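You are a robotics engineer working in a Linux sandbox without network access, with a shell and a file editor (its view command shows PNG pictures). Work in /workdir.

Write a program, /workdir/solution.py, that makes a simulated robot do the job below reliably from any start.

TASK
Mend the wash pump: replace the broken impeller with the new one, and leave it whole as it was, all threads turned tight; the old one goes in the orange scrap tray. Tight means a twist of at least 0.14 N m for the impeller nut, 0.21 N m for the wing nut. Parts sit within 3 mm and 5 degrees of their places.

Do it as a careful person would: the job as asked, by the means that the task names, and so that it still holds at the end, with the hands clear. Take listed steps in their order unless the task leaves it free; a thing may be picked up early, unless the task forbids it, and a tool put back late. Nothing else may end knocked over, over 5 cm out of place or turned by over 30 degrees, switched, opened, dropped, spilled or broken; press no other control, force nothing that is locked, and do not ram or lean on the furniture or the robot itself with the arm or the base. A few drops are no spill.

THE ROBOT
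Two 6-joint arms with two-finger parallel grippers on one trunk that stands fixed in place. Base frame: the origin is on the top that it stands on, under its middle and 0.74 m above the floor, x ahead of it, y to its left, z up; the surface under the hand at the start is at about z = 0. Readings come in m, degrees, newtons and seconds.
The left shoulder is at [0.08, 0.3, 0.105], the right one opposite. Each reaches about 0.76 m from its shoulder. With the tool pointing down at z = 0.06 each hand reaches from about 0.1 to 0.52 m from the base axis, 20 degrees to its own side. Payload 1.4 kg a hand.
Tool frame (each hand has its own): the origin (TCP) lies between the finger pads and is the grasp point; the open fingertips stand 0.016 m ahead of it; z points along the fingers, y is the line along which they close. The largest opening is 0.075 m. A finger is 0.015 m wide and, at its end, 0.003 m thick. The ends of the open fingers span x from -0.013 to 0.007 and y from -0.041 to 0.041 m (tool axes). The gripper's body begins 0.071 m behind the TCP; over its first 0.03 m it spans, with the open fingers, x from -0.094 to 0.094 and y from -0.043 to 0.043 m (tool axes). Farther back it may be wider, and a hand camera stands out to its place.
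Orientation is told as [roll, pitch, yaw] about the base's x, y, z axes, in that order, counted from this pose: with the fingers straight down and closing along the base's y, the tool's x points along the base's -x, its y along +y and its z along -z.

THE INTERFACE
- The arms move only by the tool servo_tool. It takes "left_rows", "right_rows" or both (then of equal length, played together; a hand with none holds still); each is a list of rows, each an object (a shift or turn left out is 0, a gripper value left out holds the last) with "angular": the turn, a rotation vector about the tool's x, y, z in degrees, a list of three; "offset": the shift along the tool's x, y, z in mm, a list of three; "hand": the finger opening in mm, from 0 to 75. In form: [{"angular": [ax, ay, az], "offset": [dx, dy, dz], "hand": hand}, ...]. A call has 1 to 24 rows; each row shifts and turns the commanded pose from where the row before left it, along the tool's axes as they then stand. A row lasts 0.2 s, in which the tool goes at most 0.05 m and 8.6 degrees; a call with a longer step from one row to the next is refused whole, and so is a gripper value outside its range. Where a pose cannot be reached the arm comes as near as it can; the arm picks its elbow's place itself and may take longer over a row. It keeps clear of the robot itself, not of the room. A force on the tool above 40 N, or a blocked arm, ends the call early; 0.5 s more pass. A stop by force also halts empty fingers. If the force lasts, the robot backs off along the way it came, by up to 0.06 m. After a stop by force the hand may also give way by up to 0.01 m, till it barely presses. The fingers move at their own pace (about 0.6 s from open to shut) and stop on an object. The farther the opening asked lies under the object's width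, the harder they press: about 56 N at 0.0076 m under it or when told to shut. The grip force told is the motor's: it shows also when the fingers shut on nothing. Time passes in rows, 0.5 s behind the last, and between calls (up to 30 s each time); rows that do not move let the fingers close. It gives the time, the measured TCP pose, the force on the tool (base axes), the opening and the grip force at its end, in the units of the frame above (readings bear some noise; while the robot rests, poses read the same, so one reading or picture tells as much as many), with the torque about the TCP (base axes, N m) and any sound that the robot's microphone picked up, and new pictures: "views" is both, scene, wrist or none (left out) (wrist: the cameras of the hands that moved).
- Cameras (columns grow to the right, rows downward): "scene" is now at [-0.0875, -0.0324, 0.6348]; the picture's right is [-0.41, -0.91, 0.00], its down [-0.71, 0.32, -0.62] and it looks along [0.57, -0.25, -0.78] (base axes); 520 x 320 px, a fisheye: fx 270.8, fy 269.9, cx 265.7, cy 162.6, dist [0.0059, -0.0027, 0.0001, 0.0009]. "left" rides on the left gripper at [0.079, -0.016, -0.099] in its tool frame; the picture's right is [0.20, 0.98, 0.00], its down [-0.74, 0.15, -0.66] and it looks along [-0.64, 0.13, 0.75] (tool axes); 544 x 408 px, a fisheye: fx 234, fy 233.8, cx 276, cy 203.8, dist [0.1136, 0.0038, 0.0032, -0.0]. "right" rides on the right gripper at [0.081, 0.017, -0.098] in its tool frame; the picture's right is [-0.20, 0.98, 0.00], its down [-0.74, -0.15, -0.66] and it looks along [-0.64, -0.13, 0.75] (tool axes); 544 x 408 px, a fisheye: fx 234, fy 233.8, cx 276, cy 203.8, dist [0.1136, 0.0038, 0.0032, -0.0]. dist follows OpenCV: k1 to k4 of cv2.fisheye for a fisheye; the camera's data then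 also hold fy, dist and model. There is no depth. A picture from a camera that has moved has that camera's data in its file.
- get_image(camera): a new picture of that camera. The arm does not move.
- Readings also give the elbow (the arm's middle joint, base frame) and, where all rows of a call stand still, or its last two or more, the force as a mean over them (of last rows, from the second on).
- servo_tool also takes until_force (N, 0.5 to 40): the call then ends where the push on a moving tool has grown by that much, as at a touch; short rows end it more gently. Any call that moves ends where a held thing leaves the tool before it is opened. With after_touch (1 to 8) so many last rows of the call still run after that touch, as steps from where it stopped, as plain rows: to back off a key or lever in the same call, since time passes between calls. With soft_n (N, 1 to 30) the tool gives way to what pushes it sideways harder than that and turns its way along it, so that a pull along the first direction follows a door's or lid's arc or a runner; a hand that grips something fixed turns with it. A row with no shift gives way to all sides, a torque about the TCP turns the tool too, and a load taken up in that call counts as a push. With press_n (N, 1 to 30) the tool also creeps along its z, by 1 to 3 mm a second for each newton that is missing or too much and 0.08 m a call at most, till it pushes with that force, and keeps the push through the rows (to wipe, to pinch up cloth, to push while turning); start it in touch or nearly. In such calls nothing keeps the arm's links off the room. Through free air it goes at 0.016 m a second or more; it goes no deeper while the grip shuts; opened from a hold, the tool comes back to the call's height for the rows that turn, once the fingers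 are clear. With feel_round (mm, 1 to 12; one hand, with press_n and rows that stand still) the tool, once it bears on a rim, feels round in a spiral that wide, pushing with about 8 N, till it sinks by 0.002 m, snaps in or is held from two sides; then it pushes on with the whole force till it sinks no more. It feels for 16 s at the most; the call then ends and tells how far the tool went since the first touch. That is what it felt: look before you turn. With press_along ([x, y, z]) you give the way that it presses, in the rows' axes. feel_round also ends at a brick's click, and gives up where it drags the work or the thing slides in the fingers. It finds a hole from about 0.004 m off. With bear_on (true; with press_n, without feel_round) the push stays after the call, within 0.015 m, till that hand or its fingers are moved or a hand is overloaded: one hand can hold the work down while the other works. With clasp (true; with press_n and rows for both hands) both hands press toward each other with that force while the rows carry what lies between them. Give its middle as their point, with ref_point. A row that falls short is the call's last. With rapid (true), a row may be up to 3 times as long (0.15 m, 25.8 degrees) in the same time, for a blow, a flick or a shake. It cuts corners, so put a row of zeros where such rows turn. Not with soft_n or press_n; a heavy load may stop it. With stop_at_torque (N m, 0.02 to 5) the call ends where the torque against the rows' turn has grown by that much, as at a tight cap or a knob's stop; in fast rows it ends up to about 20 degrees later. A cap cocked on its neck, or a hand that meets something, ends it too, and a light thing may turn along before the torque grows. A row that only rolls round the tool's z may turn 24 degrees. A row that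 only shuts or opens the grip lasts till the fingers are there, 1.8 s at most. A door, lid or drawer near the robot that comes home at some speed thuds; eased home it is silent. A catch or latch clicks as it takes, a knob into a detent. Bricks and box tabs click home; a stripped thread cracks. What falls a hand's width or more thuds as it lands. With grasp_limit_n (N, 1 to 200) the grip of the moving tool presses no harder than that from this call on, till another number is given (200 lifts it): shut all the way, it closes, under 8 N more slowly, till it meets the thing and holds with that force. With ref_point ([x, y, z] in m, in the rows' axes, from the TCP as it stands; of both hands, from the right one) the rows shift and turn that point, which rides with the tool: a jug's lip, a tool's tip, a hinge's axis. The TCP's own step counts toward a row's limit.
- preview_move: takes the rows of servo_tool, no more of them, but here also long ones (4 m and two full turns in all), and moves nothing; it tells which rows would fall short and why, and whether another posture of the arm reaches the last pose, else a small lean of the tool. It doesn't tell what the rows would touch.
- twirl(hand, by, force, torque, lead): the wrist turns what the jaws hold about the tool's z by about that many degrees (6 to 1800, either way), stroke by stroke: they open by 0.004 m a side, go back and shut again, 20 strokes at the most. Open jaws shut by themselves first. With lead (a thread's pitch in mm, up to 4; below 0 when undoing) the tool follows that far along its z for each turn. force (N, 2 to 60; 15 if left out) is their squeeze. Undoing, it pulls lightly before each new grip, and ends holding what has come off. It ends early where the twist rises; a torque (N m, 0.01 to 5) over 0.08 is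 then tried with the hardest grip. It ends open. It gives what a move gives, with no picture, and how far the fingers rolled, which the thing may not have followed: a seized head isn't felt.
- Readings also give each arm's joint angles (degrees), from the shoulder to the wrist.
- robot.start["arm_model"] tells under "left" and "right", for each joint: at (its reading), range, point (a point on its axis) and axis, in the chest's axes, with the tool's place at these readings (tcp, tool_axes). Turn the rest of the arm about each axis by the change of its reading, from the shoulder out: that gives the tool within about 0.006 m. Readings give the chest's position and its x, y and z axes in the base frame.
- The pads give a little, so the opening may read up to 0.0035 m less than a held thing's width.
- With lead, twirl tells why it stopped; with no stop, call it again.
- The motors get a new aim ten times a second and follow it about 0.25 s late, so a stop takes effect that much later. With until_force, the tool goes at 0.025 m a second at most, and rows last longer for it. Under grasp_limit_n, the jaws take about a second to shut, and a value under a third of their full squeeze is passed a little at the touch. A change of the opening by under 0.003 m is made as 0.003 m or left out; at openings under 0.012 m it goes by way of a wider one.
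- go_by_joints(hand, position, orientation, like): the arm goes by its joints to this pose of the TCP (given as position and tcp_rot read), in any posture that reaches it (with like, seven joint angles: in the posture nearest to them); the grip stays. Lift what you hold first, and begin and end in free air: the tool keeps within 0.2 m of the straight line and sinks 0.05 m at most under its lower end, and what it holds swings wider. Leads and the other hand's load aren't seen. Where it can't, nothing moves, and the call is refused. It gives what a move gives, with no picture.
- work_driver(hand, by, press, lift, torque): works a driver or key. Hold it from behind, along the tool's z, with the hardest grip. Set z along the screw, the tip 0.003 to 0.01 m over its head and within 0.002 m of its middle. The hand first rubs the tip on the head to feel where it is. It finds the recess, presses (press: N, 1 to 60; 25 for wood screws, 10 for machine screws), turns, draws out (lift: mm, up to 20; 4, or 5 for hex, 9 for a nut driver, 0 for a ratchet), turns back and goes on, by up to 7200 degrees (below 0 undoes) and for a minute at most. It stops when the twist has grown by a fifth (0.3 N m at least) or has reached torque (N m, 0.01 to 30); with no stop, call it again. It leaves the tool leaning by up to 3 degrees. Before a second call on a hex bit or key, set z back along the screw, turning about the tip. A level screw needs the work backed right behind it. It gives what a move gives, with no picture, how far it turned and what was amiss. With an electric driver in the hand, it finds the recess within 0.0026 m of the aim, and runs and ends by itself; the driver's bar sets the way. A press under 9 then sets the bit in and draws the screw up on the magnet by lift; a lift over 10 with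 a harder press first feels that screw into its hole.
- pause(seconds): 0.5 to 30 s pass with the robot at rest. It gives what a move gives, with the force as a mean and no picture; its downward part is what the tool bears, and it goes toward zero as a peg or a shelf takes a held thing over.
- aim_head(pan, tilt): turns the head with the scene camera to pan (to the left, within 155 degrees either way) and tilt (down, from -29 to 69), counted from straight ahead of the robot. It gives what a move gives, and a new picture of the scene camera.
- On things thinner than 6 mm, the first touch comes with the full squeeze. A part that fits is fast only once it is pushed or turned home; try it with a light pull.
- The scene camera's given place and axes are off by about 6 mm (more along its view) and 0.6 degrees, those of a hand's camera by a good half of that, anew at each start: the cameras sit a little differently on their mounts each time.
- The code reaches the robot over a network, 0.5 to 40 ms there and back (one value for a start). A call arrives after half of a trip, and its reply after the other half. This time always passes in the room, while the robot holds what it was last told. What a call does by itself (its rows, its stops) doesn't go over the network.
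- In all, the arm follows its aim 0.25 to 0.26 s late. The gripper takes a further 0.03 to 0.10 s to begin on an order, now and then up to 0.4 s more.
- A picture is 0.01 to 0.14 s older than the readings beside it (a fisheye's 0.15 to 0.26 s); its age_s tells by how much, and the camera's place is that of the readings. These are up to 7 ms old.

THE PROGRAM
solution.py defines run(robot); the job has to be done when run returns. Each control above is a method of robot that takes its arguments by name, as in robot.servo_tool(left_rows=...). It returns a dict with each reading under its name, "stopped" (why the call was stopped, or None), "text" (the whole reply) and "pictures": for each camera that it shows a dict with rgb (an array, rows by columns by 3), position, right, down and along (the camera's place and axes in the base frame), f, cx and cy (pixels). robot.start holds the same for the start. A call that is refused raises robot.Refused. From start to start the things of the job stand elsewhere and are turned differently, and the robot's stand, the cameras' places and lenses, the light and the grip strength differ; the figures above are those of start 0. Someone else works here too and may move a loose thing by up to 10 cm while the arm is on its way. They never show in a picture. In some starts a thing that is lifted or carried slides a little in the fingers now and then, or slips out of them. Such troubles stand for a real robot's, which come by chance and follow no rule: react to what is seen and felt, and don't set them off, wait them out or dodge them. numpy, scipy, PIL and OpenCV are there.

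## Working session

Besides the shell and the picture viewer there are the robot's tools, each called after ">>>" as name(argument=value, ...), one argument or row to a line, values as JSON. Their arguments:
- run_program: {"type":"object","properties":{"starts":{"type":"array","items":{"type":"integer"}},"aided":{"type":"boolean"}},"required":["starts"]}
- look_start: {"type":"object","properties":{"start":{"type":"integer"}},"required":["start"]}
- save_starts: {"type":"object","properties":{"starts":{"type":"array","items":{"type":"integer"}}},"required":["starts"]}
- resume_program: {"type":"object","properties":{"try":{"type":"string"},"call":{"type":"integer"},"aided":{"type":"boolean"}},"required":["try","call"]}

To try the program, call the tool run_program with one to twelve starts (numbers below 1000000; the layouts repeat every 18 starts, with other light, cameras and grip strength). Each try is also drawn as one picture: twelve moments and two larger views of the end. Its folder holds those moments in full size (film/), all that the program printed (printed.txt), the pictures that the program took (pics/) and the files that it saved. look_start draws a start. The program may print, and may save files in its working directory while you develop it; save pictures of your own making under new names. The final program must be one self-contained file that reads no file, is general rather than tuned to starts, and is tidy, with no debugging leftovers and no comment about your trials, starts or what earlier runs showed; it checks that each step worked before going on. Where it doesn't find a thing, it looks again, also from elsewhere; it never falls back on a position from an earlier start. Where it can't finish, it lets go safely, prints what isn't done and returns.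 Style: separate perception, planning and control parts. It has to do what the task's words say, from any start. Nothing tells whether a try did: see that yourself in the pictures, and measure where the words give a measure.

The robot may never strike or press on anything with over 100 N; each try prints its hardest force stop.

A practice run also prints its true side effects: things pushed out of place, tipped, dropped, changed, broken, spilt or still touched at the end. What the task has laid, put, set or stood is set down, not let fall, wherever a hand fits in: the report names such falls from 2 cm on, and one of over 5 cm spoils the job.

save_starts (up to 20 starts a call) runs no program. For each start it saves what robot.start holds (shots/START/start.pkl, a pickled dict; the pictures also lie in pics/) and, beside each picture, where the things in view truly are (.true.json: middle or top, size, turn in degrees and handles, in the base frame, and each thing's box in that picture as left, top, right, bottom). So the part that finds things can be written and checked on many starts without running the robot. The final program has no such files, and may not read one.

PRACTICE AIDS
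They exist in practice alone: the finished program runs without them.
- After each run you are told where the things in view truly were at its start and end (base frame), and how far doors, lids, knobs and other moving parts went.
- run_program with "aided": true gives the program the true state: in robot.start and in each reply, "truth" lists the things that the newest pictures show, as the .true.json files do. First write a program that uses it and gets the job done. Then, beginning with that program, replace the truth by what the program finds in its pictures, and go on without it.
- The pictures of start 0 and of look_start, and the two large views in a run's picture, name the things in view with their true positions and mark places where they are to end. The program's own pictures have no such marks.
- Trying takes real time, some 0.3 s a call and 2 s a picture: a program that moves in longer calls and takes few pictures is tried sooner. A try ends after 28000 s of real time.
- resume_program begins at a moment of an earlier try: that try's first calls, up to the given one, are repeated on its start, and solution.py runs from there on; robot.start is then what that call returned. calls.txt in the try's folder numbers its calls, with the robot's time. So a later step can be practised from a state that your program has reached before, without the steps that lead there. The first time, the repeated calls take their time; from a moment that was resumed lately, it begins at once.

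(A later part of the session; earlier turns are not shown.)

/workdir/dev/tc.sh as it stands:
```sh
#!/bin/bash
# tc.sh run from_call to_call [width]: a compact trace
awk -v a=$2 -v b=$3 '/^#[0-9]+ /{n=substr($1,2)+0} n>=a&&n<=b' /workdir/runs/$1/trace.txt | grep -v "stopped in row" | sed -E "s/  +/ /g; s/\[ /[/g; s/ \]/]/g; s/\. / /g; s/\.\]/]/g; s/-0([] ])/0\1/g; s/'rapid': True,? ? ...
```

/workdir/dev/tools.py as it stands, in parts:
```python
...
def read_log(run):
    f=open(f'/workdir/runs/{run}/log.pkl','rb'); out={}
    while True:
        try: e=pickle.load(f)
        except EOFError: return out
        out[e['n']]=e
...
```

```bash
cd /workdir; ls runs | tail -20; dev/tc.sh 012_start23 336 400 230
```

```text
007_start1
007_start5
008_start5
009_start5
010_start1
010_start12
010_start14
010_start15
010_start3
010_start6
011_start0
011_start1
011_start5
011_start6
012_start18
012_start19
012_start23
012_start24
012_start30
012_start33

#338 r 28r p[209.9 -511.5 183.6] yaw -55.1 lean 4.1 lag[-1.3 -0.4 1.6] F[1.4 -1.9 1.3] T[0.01 0 -0.04] o 69.5 g 0
#339 l 18r [44.0] p[382.7 321 62.2] yaw 3.4 lean 1.8 lag[-1 1.2 -1.5] F[0 0.7 0.6] T[-0.02 -0.02 0] o 43.9 g 0
 see@340 impeller nut ok 0.77 n46 d[0.3 1.8 0.2 0.2 -0.2 0.8] /0.79 at [381.8 321.5 9.9] yaw 144.5 tilt 1.6 | true [381 321 8] yaw 50.0 tilt 0
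#341 l 6r {UF: 15} p[382.8 320.9 33.5] yaw 3.5 lean 1.4 lag[-1.7 0.3 -1.6] F[0.2 0.1 0.6] T[0.01 0.01 -0.01] o 43.9 g 0
 see@342 impeller nut ok 0.65 n46 d[-0.1 -0.3 -0.1 -0.1 0.2 -0.4] /0.67 at [382 321.6 9.7] yaw 143.3 tilt 1.7 | true [381 321 8] yaw 50.0 tilt 0
#343 l 4r p[381.6 319.5 28.4] yaw 3.4 lean 1.7 lag[-0.2 1.7 0.3] F[2.5 0.1 0] T[-0.02 0.02 -0.03] o 43.9 g 0
#344 l 3r p[382.5 321.4 29.6] yaw 3.7 lean 1.8 lag[-1.1 -0.2 -0.8] F[-1.8 0 -0.6] T[-0.01 0.02 -0.04] o 43.9 g 0
#345 l 3r p[381.5 321.4 29] yaw 3.6 lean 1.7 lag[-0.1 -0.2 -0.2] F[1.2 -0.1 0.3] T[0.01 0 -0.02] o 43.9 g 0
#346 l 3r [16.5] p[381.5 321.5 28.9] yaw 3.6 lean 1.7 lag[-0.1 -0.3 -0.2] F[0.3 -0.2 1.1] T[-0.03 0.04 -0.01] o 20.9 g 42
#347 l 5r {UF: 15} p[381.5 321.1 36.7] yaw 3.6 lean 1.6 lag[-0.1 0.2 2] F[0.4 -0.3 -2] T[0 -0.05 -0.01] o 20.9 g 42
#348 l 4r p[381.8 321.3 51.5] yaw 3.6 lean 1.6 lag[-0.4 0 2.1] F[0.2 0.1 -1.4] T[0.02 0 0.02] o 20.9 g 41
 see@349 impeller nut ok 0.49 n22 d[0 0 -0.1 -0.1 0 0] /0.69 at [380.6 322 30.5] yaw 143.2 tilt 6.9 inhand [1.4 0 18.4] | true [381 321 30] yaw 50.0 tilt 0
#350 l 17r p[258.3 47.8 154.1] yaw 38.2 lean 7.9 lag[-0.3 0.9 0.3] F[1.1 -1.9 0.2] T[-0.03 -0.02 -0.02] o 20.9 g 41
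 see@351 motor ok 0.74 n265 d[1.7 0.6 0.3 0 -0.1 0] /0.75 at [259.8 49.4 8.1] yaw 0.4 tilt 0.1 | true [260 50 8] yaw -90.0 tilt 0
 see@351 impeller nut ok 0.59 n22 d[-0.3 -0.2 -0.3 -0.1 0.3 0] /0.60 at [258.5 48.6 132.6] yaw 177.9 tilt 1.0 offseat [-1.44 -0.93 41.48] inhand [1.1 0 18.7] | true [259 49 133] yaw 85.0 tilt 7 offseat [-1 -1 42]
#352 l 3r p[258 49 132.4] yaw 38.4 lean 7.9 lag[0.8 -0.4 -0.5] F[-0.1 -0.3 0.5] T[0.01 0.03 -0.02] o 20.9 g 42
 see@353 motor ok 0.76 n247 d[0.6 0.5 -0.2 0 0.1 0.1] /0.77 at [260.1 49.5 8.1] yaw 0.4 tilt 0.1 | true [260 50 8] yaw -90.0 tilt 0
 see@353 impeller nut ok 0.53 n22 d[-0.2 -0.2 -0.2 -0.1 0.3 0] /0.60 at [258.9 50.5 110.9] yaw 178.1 tilt 0.4 offseat [-1.3 0.9 19.79] inhand [0.9 0 19] | true [258 51 112] yaw 86.0 tilt 7 offseat [-2 1 21]
#354 l 4r p[259.5 47.8 128] yaw 38.5 lean 7.9 lag[-0.6 0.7 0.8] F[-0.8 0.7 -0.7] T[0.01 0.03 -0.02] o 20.9 g 41
#355 l 3r p[259.8 48.6 126.4] yaw 38.6 lean 7.8 lag[-0.9 0 1] F[1.2 -2.1 0.5] T[0.02 0.02 0.04] o 20.9 g 41
#356 l 3r p[258.9 49.1 125.3] yaw 38.6 lean 7.8 lag[0 -0.5 0.8] F[1.5 -1.6 0.7] T[0.02 0.01 0.02] o 20.9 g 41
#357 l 3r p[259.2 48.8 124.6] yaw 38.5 lean 7.4 lag[-0.2 -0.2 0.9] F[0.8 -1.3 0.4] T[0.01 0.01 0] o 20.9 g 41
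#358 l 5r {UF: 9} p[258.7 48.4 121.2] yaw 38.4 lean 7.5 lag[0.2 0.1 -0.2] F[1 -0.7 0.4] T[0.04 0.03 0.02] o 20.9 g 41
#359 l 5r {UF: 12} p[258.5 47.3 118] yaw 38.4 lean 7.2 lag[0.4 1.2 -0.4] F[0.6 -0.5 0.6] T[-0.01 0.03 0] o 20.9 g 41
 see@360 motor ok 0.71 n234 d[-0.3 -0.5 0.1 0 0.1 -0.2] /0.72 col 0.95 at [260.2 49.4 8.1] yaw 0.4 tilt 0.1 | true [260 50 8] yaw -90.0 tilt 0
 see@360 impeller nut ok 0.53 n22 d[-0.2 -0.2 -0.1 -0.1 0 0] /0.76 at [261.5 50.3 98.6] yaw 178.0 tilt 8.9 offseat [1.28 0.78 7.5] inhand [-0.9 -0.1 16.9] | true [260 50 98] yaw 86.0 tilt 6 offseat [0 0 7]
#361 l 17r {ST: 0.09} p[260 50 115.4] yaw -141.5 lean 1.8 lag[0.3 -0.8 -0.3] F[1.1 -2.8 3.4] T[0.1 0.2 0] o 20.9 g 41 twist -90.1 unwound 5.500 | true [260 50 97] yaw -91.0 tilt 0 offseat [0 0 6]
#362 l 10r [44.0] p[260.7 48.4 115.1] yaw 37.9 lean 1.7 lag[-0.3 1.3 0.9] F[2.7 -1 0.7] T[0 0 0.02] o 43.9 g 0
#363 l 18r [18.0]{ST: 0.09} p[260.2 49.7 113.7] yaw -140.9 lean 1.9 lag[-0.2 -0.3 0.7] F[1.1 -1.9 -0.1] T[-0.03 -0.12 0.04] o 20.9 g 29 twist -90.0 unwound 5.000 | true [260 50 96] yaw 92.0 tilt 0 offseat [0 0 5]
#364 l 11r [44.0] p[260.9 49.2 114.6] yaw 37.9 lean 1.7 lag[-0.5 0.5 0.9] F[1.5 -1.2 0.4] T[0.03 0.02 0.01] o 43.9 g 0
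 see@365 motor ok 0.77 n226 d[0.6 0.2 0.5 0 0 0] /0.77 at [260.6 49.6 8.1] yaw 0.3 tilt 0.1 | true [260 50 8] yaw -90.0 tilt 0
#366 l 3r p[261.3 48.4 115.3] yaw 38.7 lean 1.7 lag[-0.5 1.5 0.2] F[-1.6 1.2 -0.8] T[0.02 0 0.01] o 43.9 g 0
#367 l 18r [18.0]{ST: 0.09} p[259.8 49.5 114.3] yaw -140.5 lean 1.6 lag[0.6 0 -0.1] F[1.3 -1.5 2.7] T[0.05 0.11 0.02] o 20.9 g 26 twist -90.0 unwound 4.500 | true [260 50 96] yaw -85.0 tilt 0 offseat [0 0 5]
#368 l 10r [44.0] p[261.3 49.1 113.6] yaw 38.6 lean 1.6 lag[-0.4 0.8 1.4] F[1.6 -1.5 1] T[0 0.02 0] o 43.9 g 0
#369 l 10r [18.0]{ST: 0.09} p[260 49.5 113.6] yaw -140.3 lean 1.4 lag[0.4 0 0.8] F[1.7 -0.5 1.5] T[-0.1 0 0] o 20.9 g 25 twist -90.0 unwound 4.000 | true [260 50 95] yaw 97.0 tilt 0 offseat [0 0 4]
#370 l 10r [44.0] p[260.9 48.6 112.2] yaw 38.6 lean 1.8 lag[0 1.3 2.3] F[2.1 -1.5 0.2] T[0.02 0.01 -0.04] o 43.9 g 0
#371 l 10r [18.0]{ST: 0.09} p[260.5 50.1 111.8] yaw -140.3 lean 1.6 lag[-0.1 -0.6 2.1] F[1.9 -1.5 -0.4] T[0.07 -0.02 0.11] o 20.9 g 25 twist -90.0 unwound 3.500 | true [260 50 95] yaw -81.0 tilt 0 offseat [0 0 4]
#372 l 10r [44.0] p[261.1 49 112.3] yaw 38.4 lean 1.6 lag[-0.2 0.9 1.7] F[1.1 -1.2 1.7] T[0.03 -0.01 -0.02] o 43.9 g 0
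#373 l 10r [18.0]{ST: 0.09} p[259.9 49.4 111.5] yaw -140.7 lean 1.8 lag[0.5 0.1 1.9] F[-1 4.4 -0.5] T[-0.13 -0.1 0.06] o 20.9 g 26 twist -90.0 unwound 3.000 | true [260 50 94] yaw 101.0 tilt 0 offseat [0 0 3]
#374 l 11r [44.0] p[261.1 48.8 110.8] yaw 38.4 lean 1.6 lag[-0.2 1.1 2.7] F[1.2 -1.3 0.4] T[-0.02 -0.01 -0.04] o 43.6 g 0
 see@375 motor ok 0.74 n225 d[0.4 -0.1 0.4 0 0 -0.1] /0.74 at [260.7 49.6 8.1] yaw 0.3 tilt 0.1 | true [260 50 8] yaw -90.0 tilt 0
#376 l 3r p[260.9 49.5 111] yaw 38.6 lean 1.8 lag[0.1 0.4 2.5] F[1.8 -1.8 0.7] T[0 -0.02 -0.02] o 43.6 g 0
#377 l 10r [18.0]{ST: 0.09} p[259.9 49.4 111.3] yaw -140.2 lean 1.5 lag[0.7 -0.1 1.9] F[1.3 -1.4 0.3] T[-0.11 -0.03 0.02] o 20.9 g 26 twist -90.0 unwound 2.500 | true [260 50 94] yaw -78.0 tilt 0 offseat [0 0 3]
#378 l 10r [44.0] p[261.1 49 110.5] yaw 38.7 lean 1.6 lag[-0.1 0.9 2.4] F[1.6 -1.9 0.5] T[0.04 -0.01 -0.02] o 43.6 g 0
#379 l 10r [18.0]{ST: 0.09} p[260 49.6 109.8] yaw -140.2 lean 1.4 lag[0.5 -0.1 2.6] F[1.1 -1.5 -0.4] T[-0.05 -0.05 0.02] o 20.9 g 26 twist -90.0 unwound 2.000 | true [260 50 93] yaw 103.0 tilt 0 offseat [0 0 2]
#380 l 10r [44.0] p[261.6 49.8 109.2] yaw 38.8 lean 1.6 lag[-0.6 0.1 3.2] F[-0.9 -0.2 0] T[-0.01 -0.02 -0.01] o 43.6 g 0
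#381 l 10r [18.0]{ST: 0.09} p[260.4 49.7 109.1] yaw -140.5 lean 1.3 lag[0.2 -0.2 2.8] F[0.8 -0.4 0.2] T[-0.09 -0.08 0.06] o 20.9 g 26 twist -90.0 unwound 1.500 | true [260 50 93] yaw -76.0 tilt 0 offseat [0 0 2]
#382 l 10r [44.0] p[261.8 49 109.6] yaw 38.8 lean 1.7 lag[-0.8 0.9 2.4] F[2.3 -1.6 0.6] T[0.02 0.04 0.01] o 43.6 g 0
#383 l 10r [18.0]{ST: 0.09} p[259.9 49.3 109.2] yaw -140.4 lean 1.3 lag[0.7 0.2 2.2] F[1.2 -1.2 0.7] T[0.04 0.05 0.05] o 20.9 g 26 twist -90.0 unwound 1.000 | true [260 50 92] yaw 105.0 tilt 0 offseat [0 0 1]
#384 l 11r [44.0] p[261.9 49.1 108.2] yaw 38.7 lean 1.7 lag[-0.9 0.8 3.3] F[-0.1 0 -0.1] T[0.04 -0.01 -0.01] o 43.6 g 0
 see@385 motor ok 0.72 n223 d[0.1 -0.2 0.3 0 0 -0.1] /0.72 at [260.9 49.5 8.1] yaw 0.2 tilt 0.1 | true [260 50 8] yaw -90.0 tilt 0
#386 l 3r p[262.1 49.5 108.2] yaw 38.7 lean 1.7 lag[-1 0.4 3.3] F[-0.4 0.3 -1.1] T[0.01 0.03 -0.02] o 43.6 g 0
#387 l 18r [18.0]{ST: 0.09} p[259.5 48.8 108.2] yaw -140.2 lean 1.4 lag[1.2 0.5 2.9] F[0.1 -1.2 0.7] T[-0.04 0 0.04] o 20.9 g 26 twist -90.0 unwound 0.500 | true [260 50 92] yaw -73.0 tilt 0 offseat [0 0 1]
#388 l 10r [44.0] p[261.4 49.2 108.1] yaw 38.4 lean 1.8 lag[-0.3 0.7 2.9] F[-1.3 1.5 -0.8] T[-0.04 -0.05 -0.02] o 43.6 g 0
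#389 l 18r [18.0]{ST: 0.09} p[259.6 49.2 107.4] yaw -140.8 lean 1.5 lag[1.1 0.3 3] F[1.6 -2.2 1.4] T[-0.03 0.04 0.01] o 20.9 g 26 twist -90.0 unwound -0.000 | true [260 50 91] yaw 108.0 tilt 0 offseat [0 0 0]
#390 l 10r [44.0] p[261.1 49.4 107.4] yaw 38.6 lean 1.8 lag[0 0.5 3.1] F[-0.7 1 -0.4] T[0.01 0.01 -0.01] o 43.6 g 0
#391 l 18r [18.0]{ST: 0.09} p[260.6 48.6 107.6] yaw 11.0 lean 2.1 lag[0 0 0] F[2.3 -2.3 2.9] T[-0.07 0.04 -0.09] o 20.9 g 27 twist 62.4 unwound -0.077 STOPPED | true [260 50 91] yaw 81.0 tilt 0 offseat [0 0 0]
#392 l 1r p[260.6 48.6 107.5] yaw 11.0 lean 2.1 lag[0 0 0.1] F[2 -1.4 2.4] T[0.05 0.02 -0.07] o 20.9 g 26
#393 l 1r p[260.6 48.6 107.5] yaw 11.0 lean 2.1 lag[0 0 0.1] F[2.3 -1 2.2] T[0.04 0.01 -0.06] o 20.9 g 26
#394 l 15r {ST: 0.09} p[261.4 49.1 107.9] yaw 6.9 lean 2.0 lag[0 0 0] F[2.7 -1.8 1.9] T[-0.02 -0.05 -0.11] o 20.9 g 26 twist 58.3 unwound -0.088 STOPPED | true [260 50 91] yaw 79.0 tilt 0 offseat [0 0 0]
#395 l 1r p[261.3 49.3 107.9] yaw 6.9 lean 2.1 lag[0.1 -0.2 0] F[1.8 -1.8 1.8] T[-0.05 -0.05 -0.05] o 20.9 g 26
#396 l 1r p[261.3 49.3 107.9] yaw 6.9 lean 2.1 lag[0.1 -0.2 0] F[1.8 -1.7 2.2] T[0.01 0.02 -0.07] o 20.9 g 26
#397 l 15r {ST: 0.09} p[261 48.9 108] yaw 2.3 lean 1.7 lag[0 0 0] F[2.3 -1.6 2.4] T[0.07 -0.01 -0.12] o 20.9 g 26 twist 53.7 unwound -0.101 STOPPED | true [260 50 91] yaw 75.0 tilt 0 offseat [0 0 0]
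#398 l 1r p[260.9 49 108] yaw 2.4 lean 1.7 lag[0.1 -0.1 0] F[2.5 -1.6 2.8] T[0.03 0.02 -0.04] o 20.9 g 26
#399 l 1r p[260.9 49 108] yaw 2.4 lean 1.7 lag[0.1 -0.1 0] F[2.3 -1.5 2.6] T[0.02 0 -0.07] o 20.9 g 26
#400 l 14r {ST: 0.09} p[261.1 49 108.3] yaw -1.4 lean 1.8 lag[0 0 0] F[3.4 -2 2] T[-0.01 0 -0.16] o 20.9 g 25 twist 50.0 unwound -0.111 STOPPED | true [260 50 91] yaw 71.0 tilt 0 offseat [0 0 0]
```

```bash
cd /workdir; cat dev/fake.py; cat dev/tools.py | head -100; cat dev/test_find.py
```

```text
"""A kinematic stand-in for the robot, to catch slips of the pen before a real try. usage: fake.py layout"""
import os; os.environ['OMP_NUM_THREADS']='1'; os.environ['OPENBLAS_NUM_THREADS']='1'
import pickle,json,sys,numpy as np
sys.path.insert(0,'/workdir/dev'); from tools import load_src
N=int(sys.argv[1]); REAL=len(sys.argv)>2
exec(load_src())
TRUTH={}
for f in ('scene','right','left'):
    for t in json.load(open(f'/workdir/shots/{N}/pics/000_{f}.true.json'))['things']: TRUTH.setdefault(t['name'],t)
LAY=pickle.load(open('/workdir/dev/layouts.pkl','rb'))[N]
def fake_search(w,view,thing,centre,reach,floor=BOARD):
    key={'motor':'pump','scrap tray':'tray','new impeller':'new'}[thing.kind.name]
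    x,y,yaw=LAY[key]; thing.put(None,upright(x,y,BOARD,yaw),np.ones(6)*.5); thing.lost=False; return True
def fake_map(w,view,within=None):
    c=w.cells; ok=(abs(c[:,0]-270)<143)&(abs(c[:,1]-LAY['pump'][1])<408)
    w.bare[:]=ok
real_see=World.see
def fake_see(w,view,thing):
    if REAL: real_see(w,view,thing)
    return True
World.search=fake_search; World.map_board=fake_map; World.see=fake_see; _sf=World.see_fingers; World.see_fingers=lambda *a:(_sf(*a),True)[1]
if not REAL: World.turn_scores=lambda w,v,t:np.eye(36)[(N*7+int(t.seat[1,3]))%36]
NUT=[None]
_init=Spanner.__init__
def init(s,*a): _init(s,*a); NUT[0]=s
Spanner.__init__=init
exec(open('/workdir/dev/spy.py').read())
class Fake:
    class Refused(Exception): pass
    def __init__(s,n):
        s.start=pickle.load(open(f'/workdir/shots/{n}/start.pkl','rb'))
        s.r={k:v for k,v in s.start.items() if k!='pictures'}; s.T={}; s.M={}; s.t=0; s.w={}
        for h in ('left','right'):
            s.T[h]=pose(np.array(s.r[h+'_position'])*1000,Rotation.from_euler('xyz',s.r[h+'_tcp_rot'],degrees=True).as_matrix()@TOOL_DOWN); s.M[h]=inverse(s.T[h])@camera_pose(s.start['pictures'][h])
    def reply(s):
        for h,T in s.T.items(): s.r[h+'_position']=T[:3,3]/1000; s.r[h+'_tcp_rot']=Rotation.from_matrix(T[:3,:3]@TOOL_DOWN).as_euler('xyz',degrees=True)
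        s.r['t']=s.t; s.r['text']=''; return dict(s.r)
    def servo_tool(s,**kw):
        s.r['stopped']=None
        for h in s.T:
            rows=kw.get(h+'_rows',[]); assert len(rows)<=24; k=3 if kw.get('rapid') else 1
            rolled=0
            for r in rows:
                o,a=r.get('offset',[0,0,0]),r.get('angular',[0,0,0]); assert np.linalg.norm(o)<=50*k and np.linalg.norm(a)<=8.6*k,r
                assert all(type(x) is float for x in list(o)+list(a)) or not ('offset' in r),r
                s.T[h]=s.T[h]@nudge(np.r_[o,a]); s.t+=.2; rolled+=a[2]
                if 'hand' in r:
                    assert 0<=r['hand']<=75; tip=carry(s.T[h],(0,0,14))
                    near=[t for t in JOB.world.things if t.kind.width and not t.lost and np.linalg.norm(carry(t.place,t.kind.tips*UP)-tip)<9]
                    near=min(near,key=lambda t:np.linalg.norm(carry(t.place,t.kind.tips*UP)-tip)).kind.width if near else 0
                    s.r[h+'_opening']=max(r['hand'],near)/1000; s.r[h+'_grasp_force']=np.clip(7.4*(near-r['hand']),0,53); s.t+=.4
                if 'stop_at_torque' in kw and NUT[0].nut.unwound-rolled/360<0.1: s.r['stopped']='torque'; break
            if rows:
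                sp=NUT[0]; tz=0
                if sp and s.r[h+'_grasp_force']>5 and flat_distance(sp.nut.position,s.T[h][:3,3])<10: tz=max(0,(0.2-(sp.nut.unwound-rolled/360)))*1.5 if sp.nut.unwound>0.05 else 0.1-sp.nut.unwound*8
                s.r[h+'_wrist_torque']=[0,0,tz]
        s.t+=.5; return s.reply()
    def get_image(s,camera):
        p=dict(s.start['pictures'][camera]); p['rgb']=np.full_like(p['rgb'],90)
        if camera in s.T:
            C=s.T[camera]@s.M[camera]; p.update(position=C[:3,3]/1000,right=C[:3,0],down=C[:3,1],along=C[:3,2])
        return dict(stopped=None,text='',pictures={camera:p})
    def aim_head(s,pan,tilt): return dict(s.reply(),pictures=s.get_image('scene')['pictures'])
os.makedirs(f'/tmp/fake{N}',exist_ok=True); os.chdir(f'/tmp/fake{N}')
Spy.snap=lambda s,tag: None if tag!='step' else thaw(freeze(JOB),s)
_route=Planner.route
def route(p,tool,start,goal,points):
    r=_route(p,tool,start,goal,points)
    if r is None:
        pickle.dump((freeze(JOB),start,goal,points,tool.camera_side),open('/tmp/noroute.pkl','wb'))
        print('noroute',start[:3,3],goal[:3,3],tool_yaw(start),tool_yaw(goal))
        if os.environ.get('HALT'): raise SystemExit
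    return r
Planner.route=route
run(Fake(N))
import os,sys,pickle,glob,json
def load_src(names=None):
    code=''.join(open(f).read() for f in sorted(glob.glob('/workdir/src/*.py')) if names is None or os.path.basename(f)[0] in names)
    return code
def draw(view,pts,S=2,col=(0,0,255),im=None,gamma=0.75):
    import cv2,numpy as np
    if im is None: im=cv2.resize((255*(view.rgb[...,::-1]/255)**gamma).astype(np.uint8),None,fx=S,fy=S,interpolation=cv2.INTER_CUBIC)
    for u in view.project(pts):
        if np.abs(u).max()<2000: cv2.circle(im,tuple(int(a) for a in np.round(((u+.5)*S-.5)*16)),12,col,-1,cv2.LINE_AA,4)
    return im
def tile(ims,cols,out):
    import cv2,numpy as np
    h=max(i.shape[0] for i in ims); w=max(i.shape[1] for i in ims); rows=(len(ims)+cols-1)//cols
    M=np.zeros((rows*h,cols*w,3),np.uint8)
    for k,i in enumerate(ims): M[(k//cols)*h:(k//cols)*h+i.shape[0],(k%cols)*w:(k%cols)*w+i.shape[1]]=i
    cv2.imwrite(out,M)
def bundle(G,build,dims,free,items,reaches=(4,3,2,1.5,1.5),verbose=True):
    """items: list of dict(view,T,cov,screen,[arg]); refines dims[free] and poses"""
    import numpy as np
    nudge,carry,inverse,step_of=G['nudge'],G['carry'],G['inverse'],G['step_of']
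    d0=dict(dims)
    for it in items: it.setdefault('T0',it['T'])
    for reach in reaches:
        H=np.eye(len(free))*0.02; g=np.array([d0[k]-dims[k] for k in free])*0.02; sup=[]
        cache={}
        def shapes(arg):
            if repr(arg) not in cache:
                a=() if arg is None else (arg,)
                cache[repr(arg)]=[build(dims,*a)]+[build({**dims,k:dims[k]+0.01},*a) for k in free]
            return cache[repr(arg)]
        for it in items:
            sh=shapes(it.get('arg')); v=it['view']
            F=G['Fitter'](v,sh[0],it.get('screen') or G['Shape'](),it['T0'],it['cov']); fit=F.refine(it['T'],(reach,reach)); it['T']=T=fit.T; it['fit']=fit; it['F']=F; sup.append(fit.support)
            eye=inverse(T)[:3,3]; E=sh[0].edges_from(eye)
            ok=v.shows(carry(T,E[:,:3]),F.screen)&~sh[0].hides(E[:,:3],eye)
            if ok.sum()<8: continue
            px,n=F.lay(E[ok],T); off,cl=F.search(px,n,E[ok][:,6],reach); w=cl/(1+(off/(reach/2.5))**2)**2/.36
            A=np.einsum('nij,ni->nj',F.rates(E[ok],T),n)
            B=np.array([((v.project(carry(T,s.edges_from(eye)[ok][:,:3]))-px)*n).sum(1)/0.01 for s in sh[1:]]).T
            AA=A.T@(A*w[:,None])+F.prior; AB=A.T@(B*w[:,None]); a=A.T@(w*off)-F.prior@step_of(inverse(it['T0'])@T)
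            H+=B.T@(B*w[:,None])-AB.T@np.linalg.solve(AA,AB); g+=B.T@(w*off)-AB.T@np.linalg.solve(AA,a)
        s=np.linalg.solve(H,g)
        for k,x in zip(free,s): dims[k]+=float(np.clip(x,-3,3))
        if verbose: print(round(np.mean(sup),3),{k:round(dims[k],2) for k in free})
    if verbose: print('sd',dict(zip(free,np.sqrt(np.diag(np.linalg.inv(H))).round(2).tolist())))
    return dims

def offline(run,files,upto=10**6,quiet=True,patch=None):
    """replays a try through sources + dev files; returns the globals"""
    import io,contextlib
    G={}; exec(load_src()+''.join(open('/workdir/'+f).read() for f in files),G); G['REPLAY']=(run,upto); G['OFFLINE']=True
    if patch: patch(G)
    class Stub:
        class Refused(Exception): pass
    try:
        with contextlib.redirect_stdout(io.StringIO() if quiet else sys.stdout): G['run'](Stub())
    except AttributeError as e:
        if 'Stub' not in str(e): raise
    return G

def env():
    G={}; exec(load_src()+open('/workdir/dev/spy.py').read(),G); return G
def read_log(run):
    f=open(f'/workdir/runs/{run}/log.pkl','rb'); out={}
    while True:
        try: e=pickle.load(f)
        except EOFError: return out
        out[e['n']]=e
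def picture(run,n,log=None):
    import cv2
    log=log or read_log(run); cam,p=list(log[n]['r']['pictures'].items())[0]
    ns=[k for k in sorted(log) if log[k]['name'] in ('get_image','aim_head')]
    files=sorted(glob.glob(f'/workdir/runs/{run}/pics/*.png'),key=lambda f:int(os.path.basename(f).split('_')[0]))
    f=files[len(files)-len(ns)+ns.index(n)]; assert cam in f,(f,cam)
    return cam,dict(p,rgb=cv2.imread(f)[...,::-1].copy())
def at_look(G,run,n,log=None):
    """the job and the view at a look"""
    job=G['thaw'](G['load_snap'](run,n,'look'),None); cam,p=picture(run,n,log)
    if cam=='scene': return job,None,G['View'](p,job.lookout.head.camera,G['Shape']())
    h=[h for h in job.arms.hands if h.side==cam][0]
    return job,h,G['View'](p,h.camera,G['Shape']().add(G['gripper_screen'](round(float(h.opening))),G['inverse'](h.camera.T)))
def snaps(run):
    f=open(f'/workdir/runs/{run}/snaps.pkl','rb'); S={}
    while True:
        try: n,t,d=pickle.load(f)
        except EOFError: return S
        if t.startswith('look'): S[n]=d
def crop(v,centre,half,S,pts=None,text='',gamma=0.6,col=(0,0,255)):
    import cv2,numpy as np
    c=np.clip(np.round(v.project(centre)).astype(int),half,v.size-half); x0,y0=c-half
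    im=cv2.resize((255*(v.rgb[y0:y0+2*half,x0:x0+2*half,::-1]/255)**gamma).astype(np.uint8),None,fx=S,fy=S,interpolation=cv2.INTER_CUBIC)
    if pts is not None:
        for u in v.project(pts): cv2.circle(im,tuple(int(a) for a in np.round(((u-[x0,y0]+.5)*S-.5)*16)),20,col,-1,cv2.LINE_AA,4)
    cv2.putText(im,text,(3,14),0,.45,(0,255,255),1); return im
import sys,time; sys.path.insert(0,'/workdir/dev')
from tools import *
exec(load_src('abcdef'))
np.set_printoptions(precision=2,suppress=True,linewidth=200)
def test(p,truth,label):
    W=World(); neck=Frame(W.belief,None,camera_pose(p)); cam=Frame(W.belief,neck,np.eye(4),(5,5,9,.6,.6,.6)); v=View(p,cam,Shape()); out=label
    ff=W.fit_freely
    for th,name in ((W.pump,'wash pump motor'),(W.tray,'orange scrap tray'),(W.new,'new impeller')):
        sup=[]
        def spy(*a):
            f=ff(*a); sup.append(f.support); return f
        W.fit_freely=spy
        t0=time.time(); ok=W.search(v,th,np.array([270,0,0.]),620); tr=[t for t in truth if t['name']==name]
        out+=f' | {name[-6:]} {int(ok)} {np.sort(sup)[::-1][:3]} {time.time()-t0:.1f}s'
        if ok and tr: out+=f" e{(th.position[:2]-np.array(tr[0]['centre'][:2])*1000).round()} y{wrap(yaw_of(th.place)-tr[0]['yaw']-90,th.kind.period or 1):.0f}"
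    print(out); W.map_board(v); return W,v
ims=[]
for n in (1,3,6,12,14,15):
    L=pickle.load(open(f'/workdir/runs/010_start{n}/log.pkl','rb')); truth=json.load(open(f'/workdir/shots/{n}/pics/000_scene.true.json'))['things']
    W,v=test(L[1]['r']['pictures']['scene'],truth,f'r{n}'); im=None
    im=draw(v,carry(inverse(v.camera.place),W.cells[W.bare][::3]),1.5,(255,255,0))
    for th in (W.pump,W.tray,W.new):
        if not th.lost: T=inverse(v.camera.place)@th.place; im=draw(v,carry(T,W.looks(th).edges[::2,:3]),1.5,im=im)
    ims.append(im)
tile(ims,2,'v/a.png')
for n in range(18):
    s=pickle.load(open(f'/workdir/shots/{n}/start.pkl','rb')); test(s['pictures']['scene'],json.load(open(f'/workdir/shots/{n}/pics/000_scene.true.json'))['things'],f's{n}')
```

```bash
cd /workdir; python3 - <<'E'
import sys; sys.path.insert(0,'dev')
from tools import *
import numpy as np
for run,a,b in (('012_start23',389,470),):
    L=read_log(run)
    for n in range(a,b):
        e=L[n]; r=e['r']
        if 'left_wrist_torque' not in r: continue
        if len(e['kw'].get('left_rows',[]))<2: continue
        tr={t['name']:t for t in r.get('truth',[])}
        cap=tr.get('impeller nut',{}); m=tr.get('wash pump motor',{})
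        print(n,len(e['kw'].get('left_rows',[])),r['left_joint angles'][-1] if 'left_joint angles' in r else '',r['left_tcp_rot'][2],r['left_wrist_torque'][2],r['left_grasp_force'],cap.get('yaw'),m.get('yaw'),m.get('centre'),r['stopped'])
print(L[391]['r'].keys()); print(L[391]['r']['truth'][:20])
E
```

```text
389 18 -87.2 -146.7 0.01 25.6 108.0 -90.0 [0.26, 0.05, 0.065] None
390 10 75.2 32.9 -0.01 0.1 108.0 -90.0 [0.26, 0.05, 0.065] None
391 18 49.1 5.3 -0.09 26.6 81.0 -90.0 [0.26, 0.05, 0.065] stopped in row 5 (left hand): the torque grew by the amount asked; the commanded pose is now the measured one
394 15 45.3 1.2 -0.11 25.9 79.0 -90.0 [0.26, 0.05, 0.065] stopped in row 2 (left hand): the torque grew by the amount asked; the commanded pose is now the measured one
397 15 41.3 -3.4 -0.12 26.3 75.0 -90.0 [0.26, 0.05, 0.065] stopped in row 2 (left hand): the torque grew by the amount asked; the commanded pose is now the measured one
400 14 38.0 -7.1 -0.16 25.4 71.0 -90.0 [0.26, 0.05, 0.065] stopped in row 2 (left hand): the torque grew by the amount asked; the commanded pose is now the measured one
403 14 34.8 -10.5 -0.11 26.2 70.0 -90.0 [0.26, 0.05, 0.065] stopped in row 2 (left hand): the torque grew by the amount asked; the commanded pose is now the measured one
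406 14 32.6 -13.1 -0.06 26.0 70.0 -90.0 [0.26, 0.05, 0.065] stopped in row 2 (left hand): the torque grew by the amount asked; the commanded pose is now the measured one
409 13 30.8 -15.2 -0.06 27.0 70.0 -90.0 [0.26, 0.05, 0.065] stopped in row 2 (left hand): the torque grew by the amount asked; the commanded pose is now the measured one
412 13 28.5 -17.7 -0.08 27.0 69.0 -90.0 [0.26, 0.05, 0.065] stopped in row 2 (left hand): the torque grew by the amount asked; the commanded pose is now the measured one
415 13 26.9 -19.6 -0.11 27.2 69.0 -90.0 [0.26, 0.05, 0.065] stopped in row 2 (left hand): the torque grew by the amount asked; the commanded pose is now the measured one
418 13 24.9 -21.8 -0.1 27.6 69.0 -90.0 [0.26, 0.05, 0.065] stopped in row 2 (left hand): the torque grew by the amount asked; the commanded pose is now the measured one
421 13 22.1 -25.0 -0.12 27.4 76.0 -90.0 [0.26, 0.05, 0.065] stopped in row 2 (left hand): the torque grew by the amount asked; the commanded pose is now the measured one
424 12 16.1 -31.7 -0.11 26.2 79.0 -90.0 [0.26, 0.05, 0.065] stopped in row 3 (left hand): the torque grew by the amount asked; the commanded pose is now the measured one
427 12 12.5 -35.8 -0.15 25.7 75.0 -90.0 [0.26, 0.05, 0.065] stopped in row 2 (left hand): the torque grew by the amount asked; the commanded pose is now the measured one
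430 11 9.8 -39.0 -0.05 25.7 73.0 -90.0 [0.26, 0.05, 0.065] stopped in row 2 (left hand): the torque grew by the amount asked; the commanded pose is now the measured one
433 11 7.1 -42.1 -0.11 26.3 77.0 -90.0 [0.26, 0.05, 0.065] stopped in row 2 (left hand): the torque grew by the amount asked; the commanded pose is now the measured one
436 11 3.3 -46.3 -0.12 25.9 75.0 -90.0 [0.26, 0.05, 0.065] stopped in row 2 (left hand): the torque grew by the amount asked; the commanded pose is now the measured one
439 10 0.1 -50.1 -0.09 25.9 72.0 -90.0 [0.26, 0.05, 0.065] stopped in row 2 (left hand): the torque grew by the amount asked; the commanded pose is now the measured one
442 10 -2.8 -53.4 -0.06 26.3 70.0 -90.0 [0.26, 0.05, 0.065] stopped in row 2 (left hand): the torque grew by the amount asked; the commanded pose is now the measured one
445 3 -2.3 -52.9 -0.01 0.1 70.0 -90.0 [0.26, 0.05, 0.065] None
446 6 -2.1 -52.7 0.01 0.0 70.0 -90.0 [0.26, 0.05, 0.065] None
447 15 -87.3 -145.8 0.0 0.1 70.0 -90.0 [0.26, 0.05, 0.065] None
449 6 -87.3 -146.0 0.02 0.1 70.0 -90.0 [0.26, 0.05, 0.065] None
451 4 -87.9 -146.4 0.03 0.1 70.0 -90.0 [0.26, 0.05, 0.065] None
452 3 -88.3 -147.0 0.03 0.0 70.0 -90.0 [0.26, 0.05, 0.065] None
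453 3 -88.4 -147.0 -0.02 0.1 70.0 -90.0 [0.26, 0.05, 0.065] None
454 3 -88.5 -147.2 0.02 25.2 70.0 -90.0 [0.26, 0.05, 0.065] None
455 9 75.2 31.9 -0.04 25.3 -129.0 -90.0 [0.26, 0.05, 0.065] None
456 3 75.2 31.9 -0.03 31.7 -129.0 -90.0 [0.26, 0.05, 0.065] None
457 8 75.5 32.1 -0.05 31.5 -129.0 -90.0 [0.26, 0.05, 0.065] stopped in row 5 (left hand): the force on the tool changed by as much as was asked; the commanded pose now lies on the row's line, as far along as the tool got
458 3 76.1 32.7 -0.07 31.4 -128.0 -90.0 [0.26, 0.05, 0.065] None
459 11 -87.7 -146.4 0.04 0.1 -128.0 -90.0 [0.26, 0.05, 0.065] None
461 3 -88.6 -147.0 0.07 0.1 -128.0 -90.0 [0.26, 0.05, 0.065] None
462 10 75.2 32.1 -0.02 26.1 51.0 -90.0 [0.26, 0.05, 0.065] None
463 3 75.3 32.2 0.01 31.5 51.0 -90.0 [0.26, 0.05, 0.065] None
464 8 75.4 32.2 -0.06 31.8 51.0 -90.0 [0.26, 0.05, 0.065] stopped in row 5 (left hand): the force on the tool changed by as much as was asked; the commanded pose now lies on the row's line, as far along as the tool got
465 3 76.2 33.0 -0.05 31.5 52.0 -90.0 [0.26, 0.05, 0.065] None
466 10 -87.6 -146.2 -0.01 0.1 52.0 -90.0 [0.26, 0.05, 0.065] None
467 10 76.0 32.8 -0.02 25.2 -129.0 -90.0 [0.26, 0.05, 0.065] None
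468 3 76.3 33.0 -0.07 32.3 -128.0 -90.0 [0.26, 0.05, 0.065] None
469 9 76.4 33.1 -0.01 32.2 -128.0 -90.0 [0.26, 0.05, 0.065] stopped in row 6 (left hand): the force on the tool changed by as much as was asked; the commanded pose now lies on the row's line, as far along as the tool got
dict_keys(['stopped', 't', 'left_position', 'left_tcp_rot', 'left_wrist_force', 'left_wrist_torque', 'left_opening', 'left_grasp_force', 'left_joint angles', 'left_elbow', 'right_position', 'right_tcp_rot', 'right_wrist_force', 'right_wrist_torque', 'right_opening', 'right_grasp_force', 'right_joint angles', 'right_elbow', "left joints allow a turn about the tool's z of", 'chest position', 'chest axes', 'head pan, tilt', 'stopped in row 5 (left hand)', 'truth', 'pictures'])
[{'name': 'new impeller', 'centre': [0.26, 0.05, 0.085], 'size': [0.054, 0.054, 0.013], 'yaw': -136.0, 'tilt': 0, 'foot_top_z': [0.078, 0.091]}, {'name': 'guide ring', 'centre': [0.257, 0.335, 0.025], 'size': [0.076, 0.076, 0.034], 'yaw': -43.0, 'tilt': 0, 'foot_top_z': [0.008, 0.042]}, {'name': 'pump housing', 'centre': [0.252, 0.217, 0.038], 'size': [0.115, 0.15, 0.06], 'yaw': -90.0, 'tilt': 0, 'foot_top_z': [0.008, 0.068]}, {'name': 'impeller nut', 'centre': [0.26, 0.05, 0.099], 'size': [0.022, 0.022, 0.015], 'yaw': 81.0, 'tilt': 0, 'foot_top_z': [0.091, 0.106]}, {'name': 'wing nut', 'centre': [0.378, 0.187, 0.018], 'size': [0.032, 0.015, 0.02], 'yaw': -41.0, 'tilt': 0, 'foot_top_z': [0.008, 0.028]}, {'name': 'wing nut', 'centre': [0.363, 0.262, 0.018], 'size': [0.032, 0.015, 0.02], 'yaw': -30.0, 'tilt': 0, 'foot_top_z': [0.008, 0.028]}, {'name': 'wing nut', 'centre': [0.364, -0.13, 0.018], 'size': [0.032, 0.015, 0.02], 'yaw': 9.0, 'tilt': 0, 'foot_top_z': [0.008, 0.028]}, {'name': 'broken impeller', 'centre': [0.251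, -0.261, 0.019], 'size': [0.054, 0.054, 0.013], 'yaw': -79.0, 'tilt': 0, 'foot_top_z': [0.012, 0.025]}, {'name': 'scrap', 'top': [0.25, -0.26, 0.012], 'size': [0.104, 0.104], 'yaw': -90.0}, {'name': 'wash pump motor', 'centre': [0.26, 0.05, 0.065], 'size': [0.144, 0.144, 0.113], 'yaw': -90.0, 'tilt': 0, 'foot_top_z': [0.008, 0.121]}, {'name': 'green parts board', 'centre': [0.27, 0.05, 0.004], 'size': [0.82, 0.29, 0.008], 'yaw': -90.0, 'tilt': 0, 'foot_top_z': [0.0, 0.008]}, {'name': 'teal t-shirt', 'centre': [0.311, -0.517, 0.032], 'corners': [[0.355, -0.418, 0.002], [0.211, -0.588, 0.004], [0.26, -0.618, 0.004], [0.428, -0.47, 0.008]], 'top_z': 0.111, 'own_corners': [[0.315, -0.596, 0.001], [0.307, -0.524, 0.001], [0.409, -0.468, 0.001], [0.234, -0.572, 0.001]], 'lies_open': 0.21, 'neck': [0.333, -0.433, 0.005]}, {'name': 'orange scrap tray', 'centre': [0.25, -0.26, 0.019], 'size': [0.11, 0.11, 0.022], 'yaw': -90.0, 'tilt': 0, 'foot_top_z': [0.008, 0.03]}, {'name': 'pump leaflet', 'centre': [0.595, 0.05, 0.133], 'size': [0.42, 0.193, 0.265], 'yaw': -90.0, 'tilt': 0, 'foot_top_z': [0.0, 0.265]}]
```

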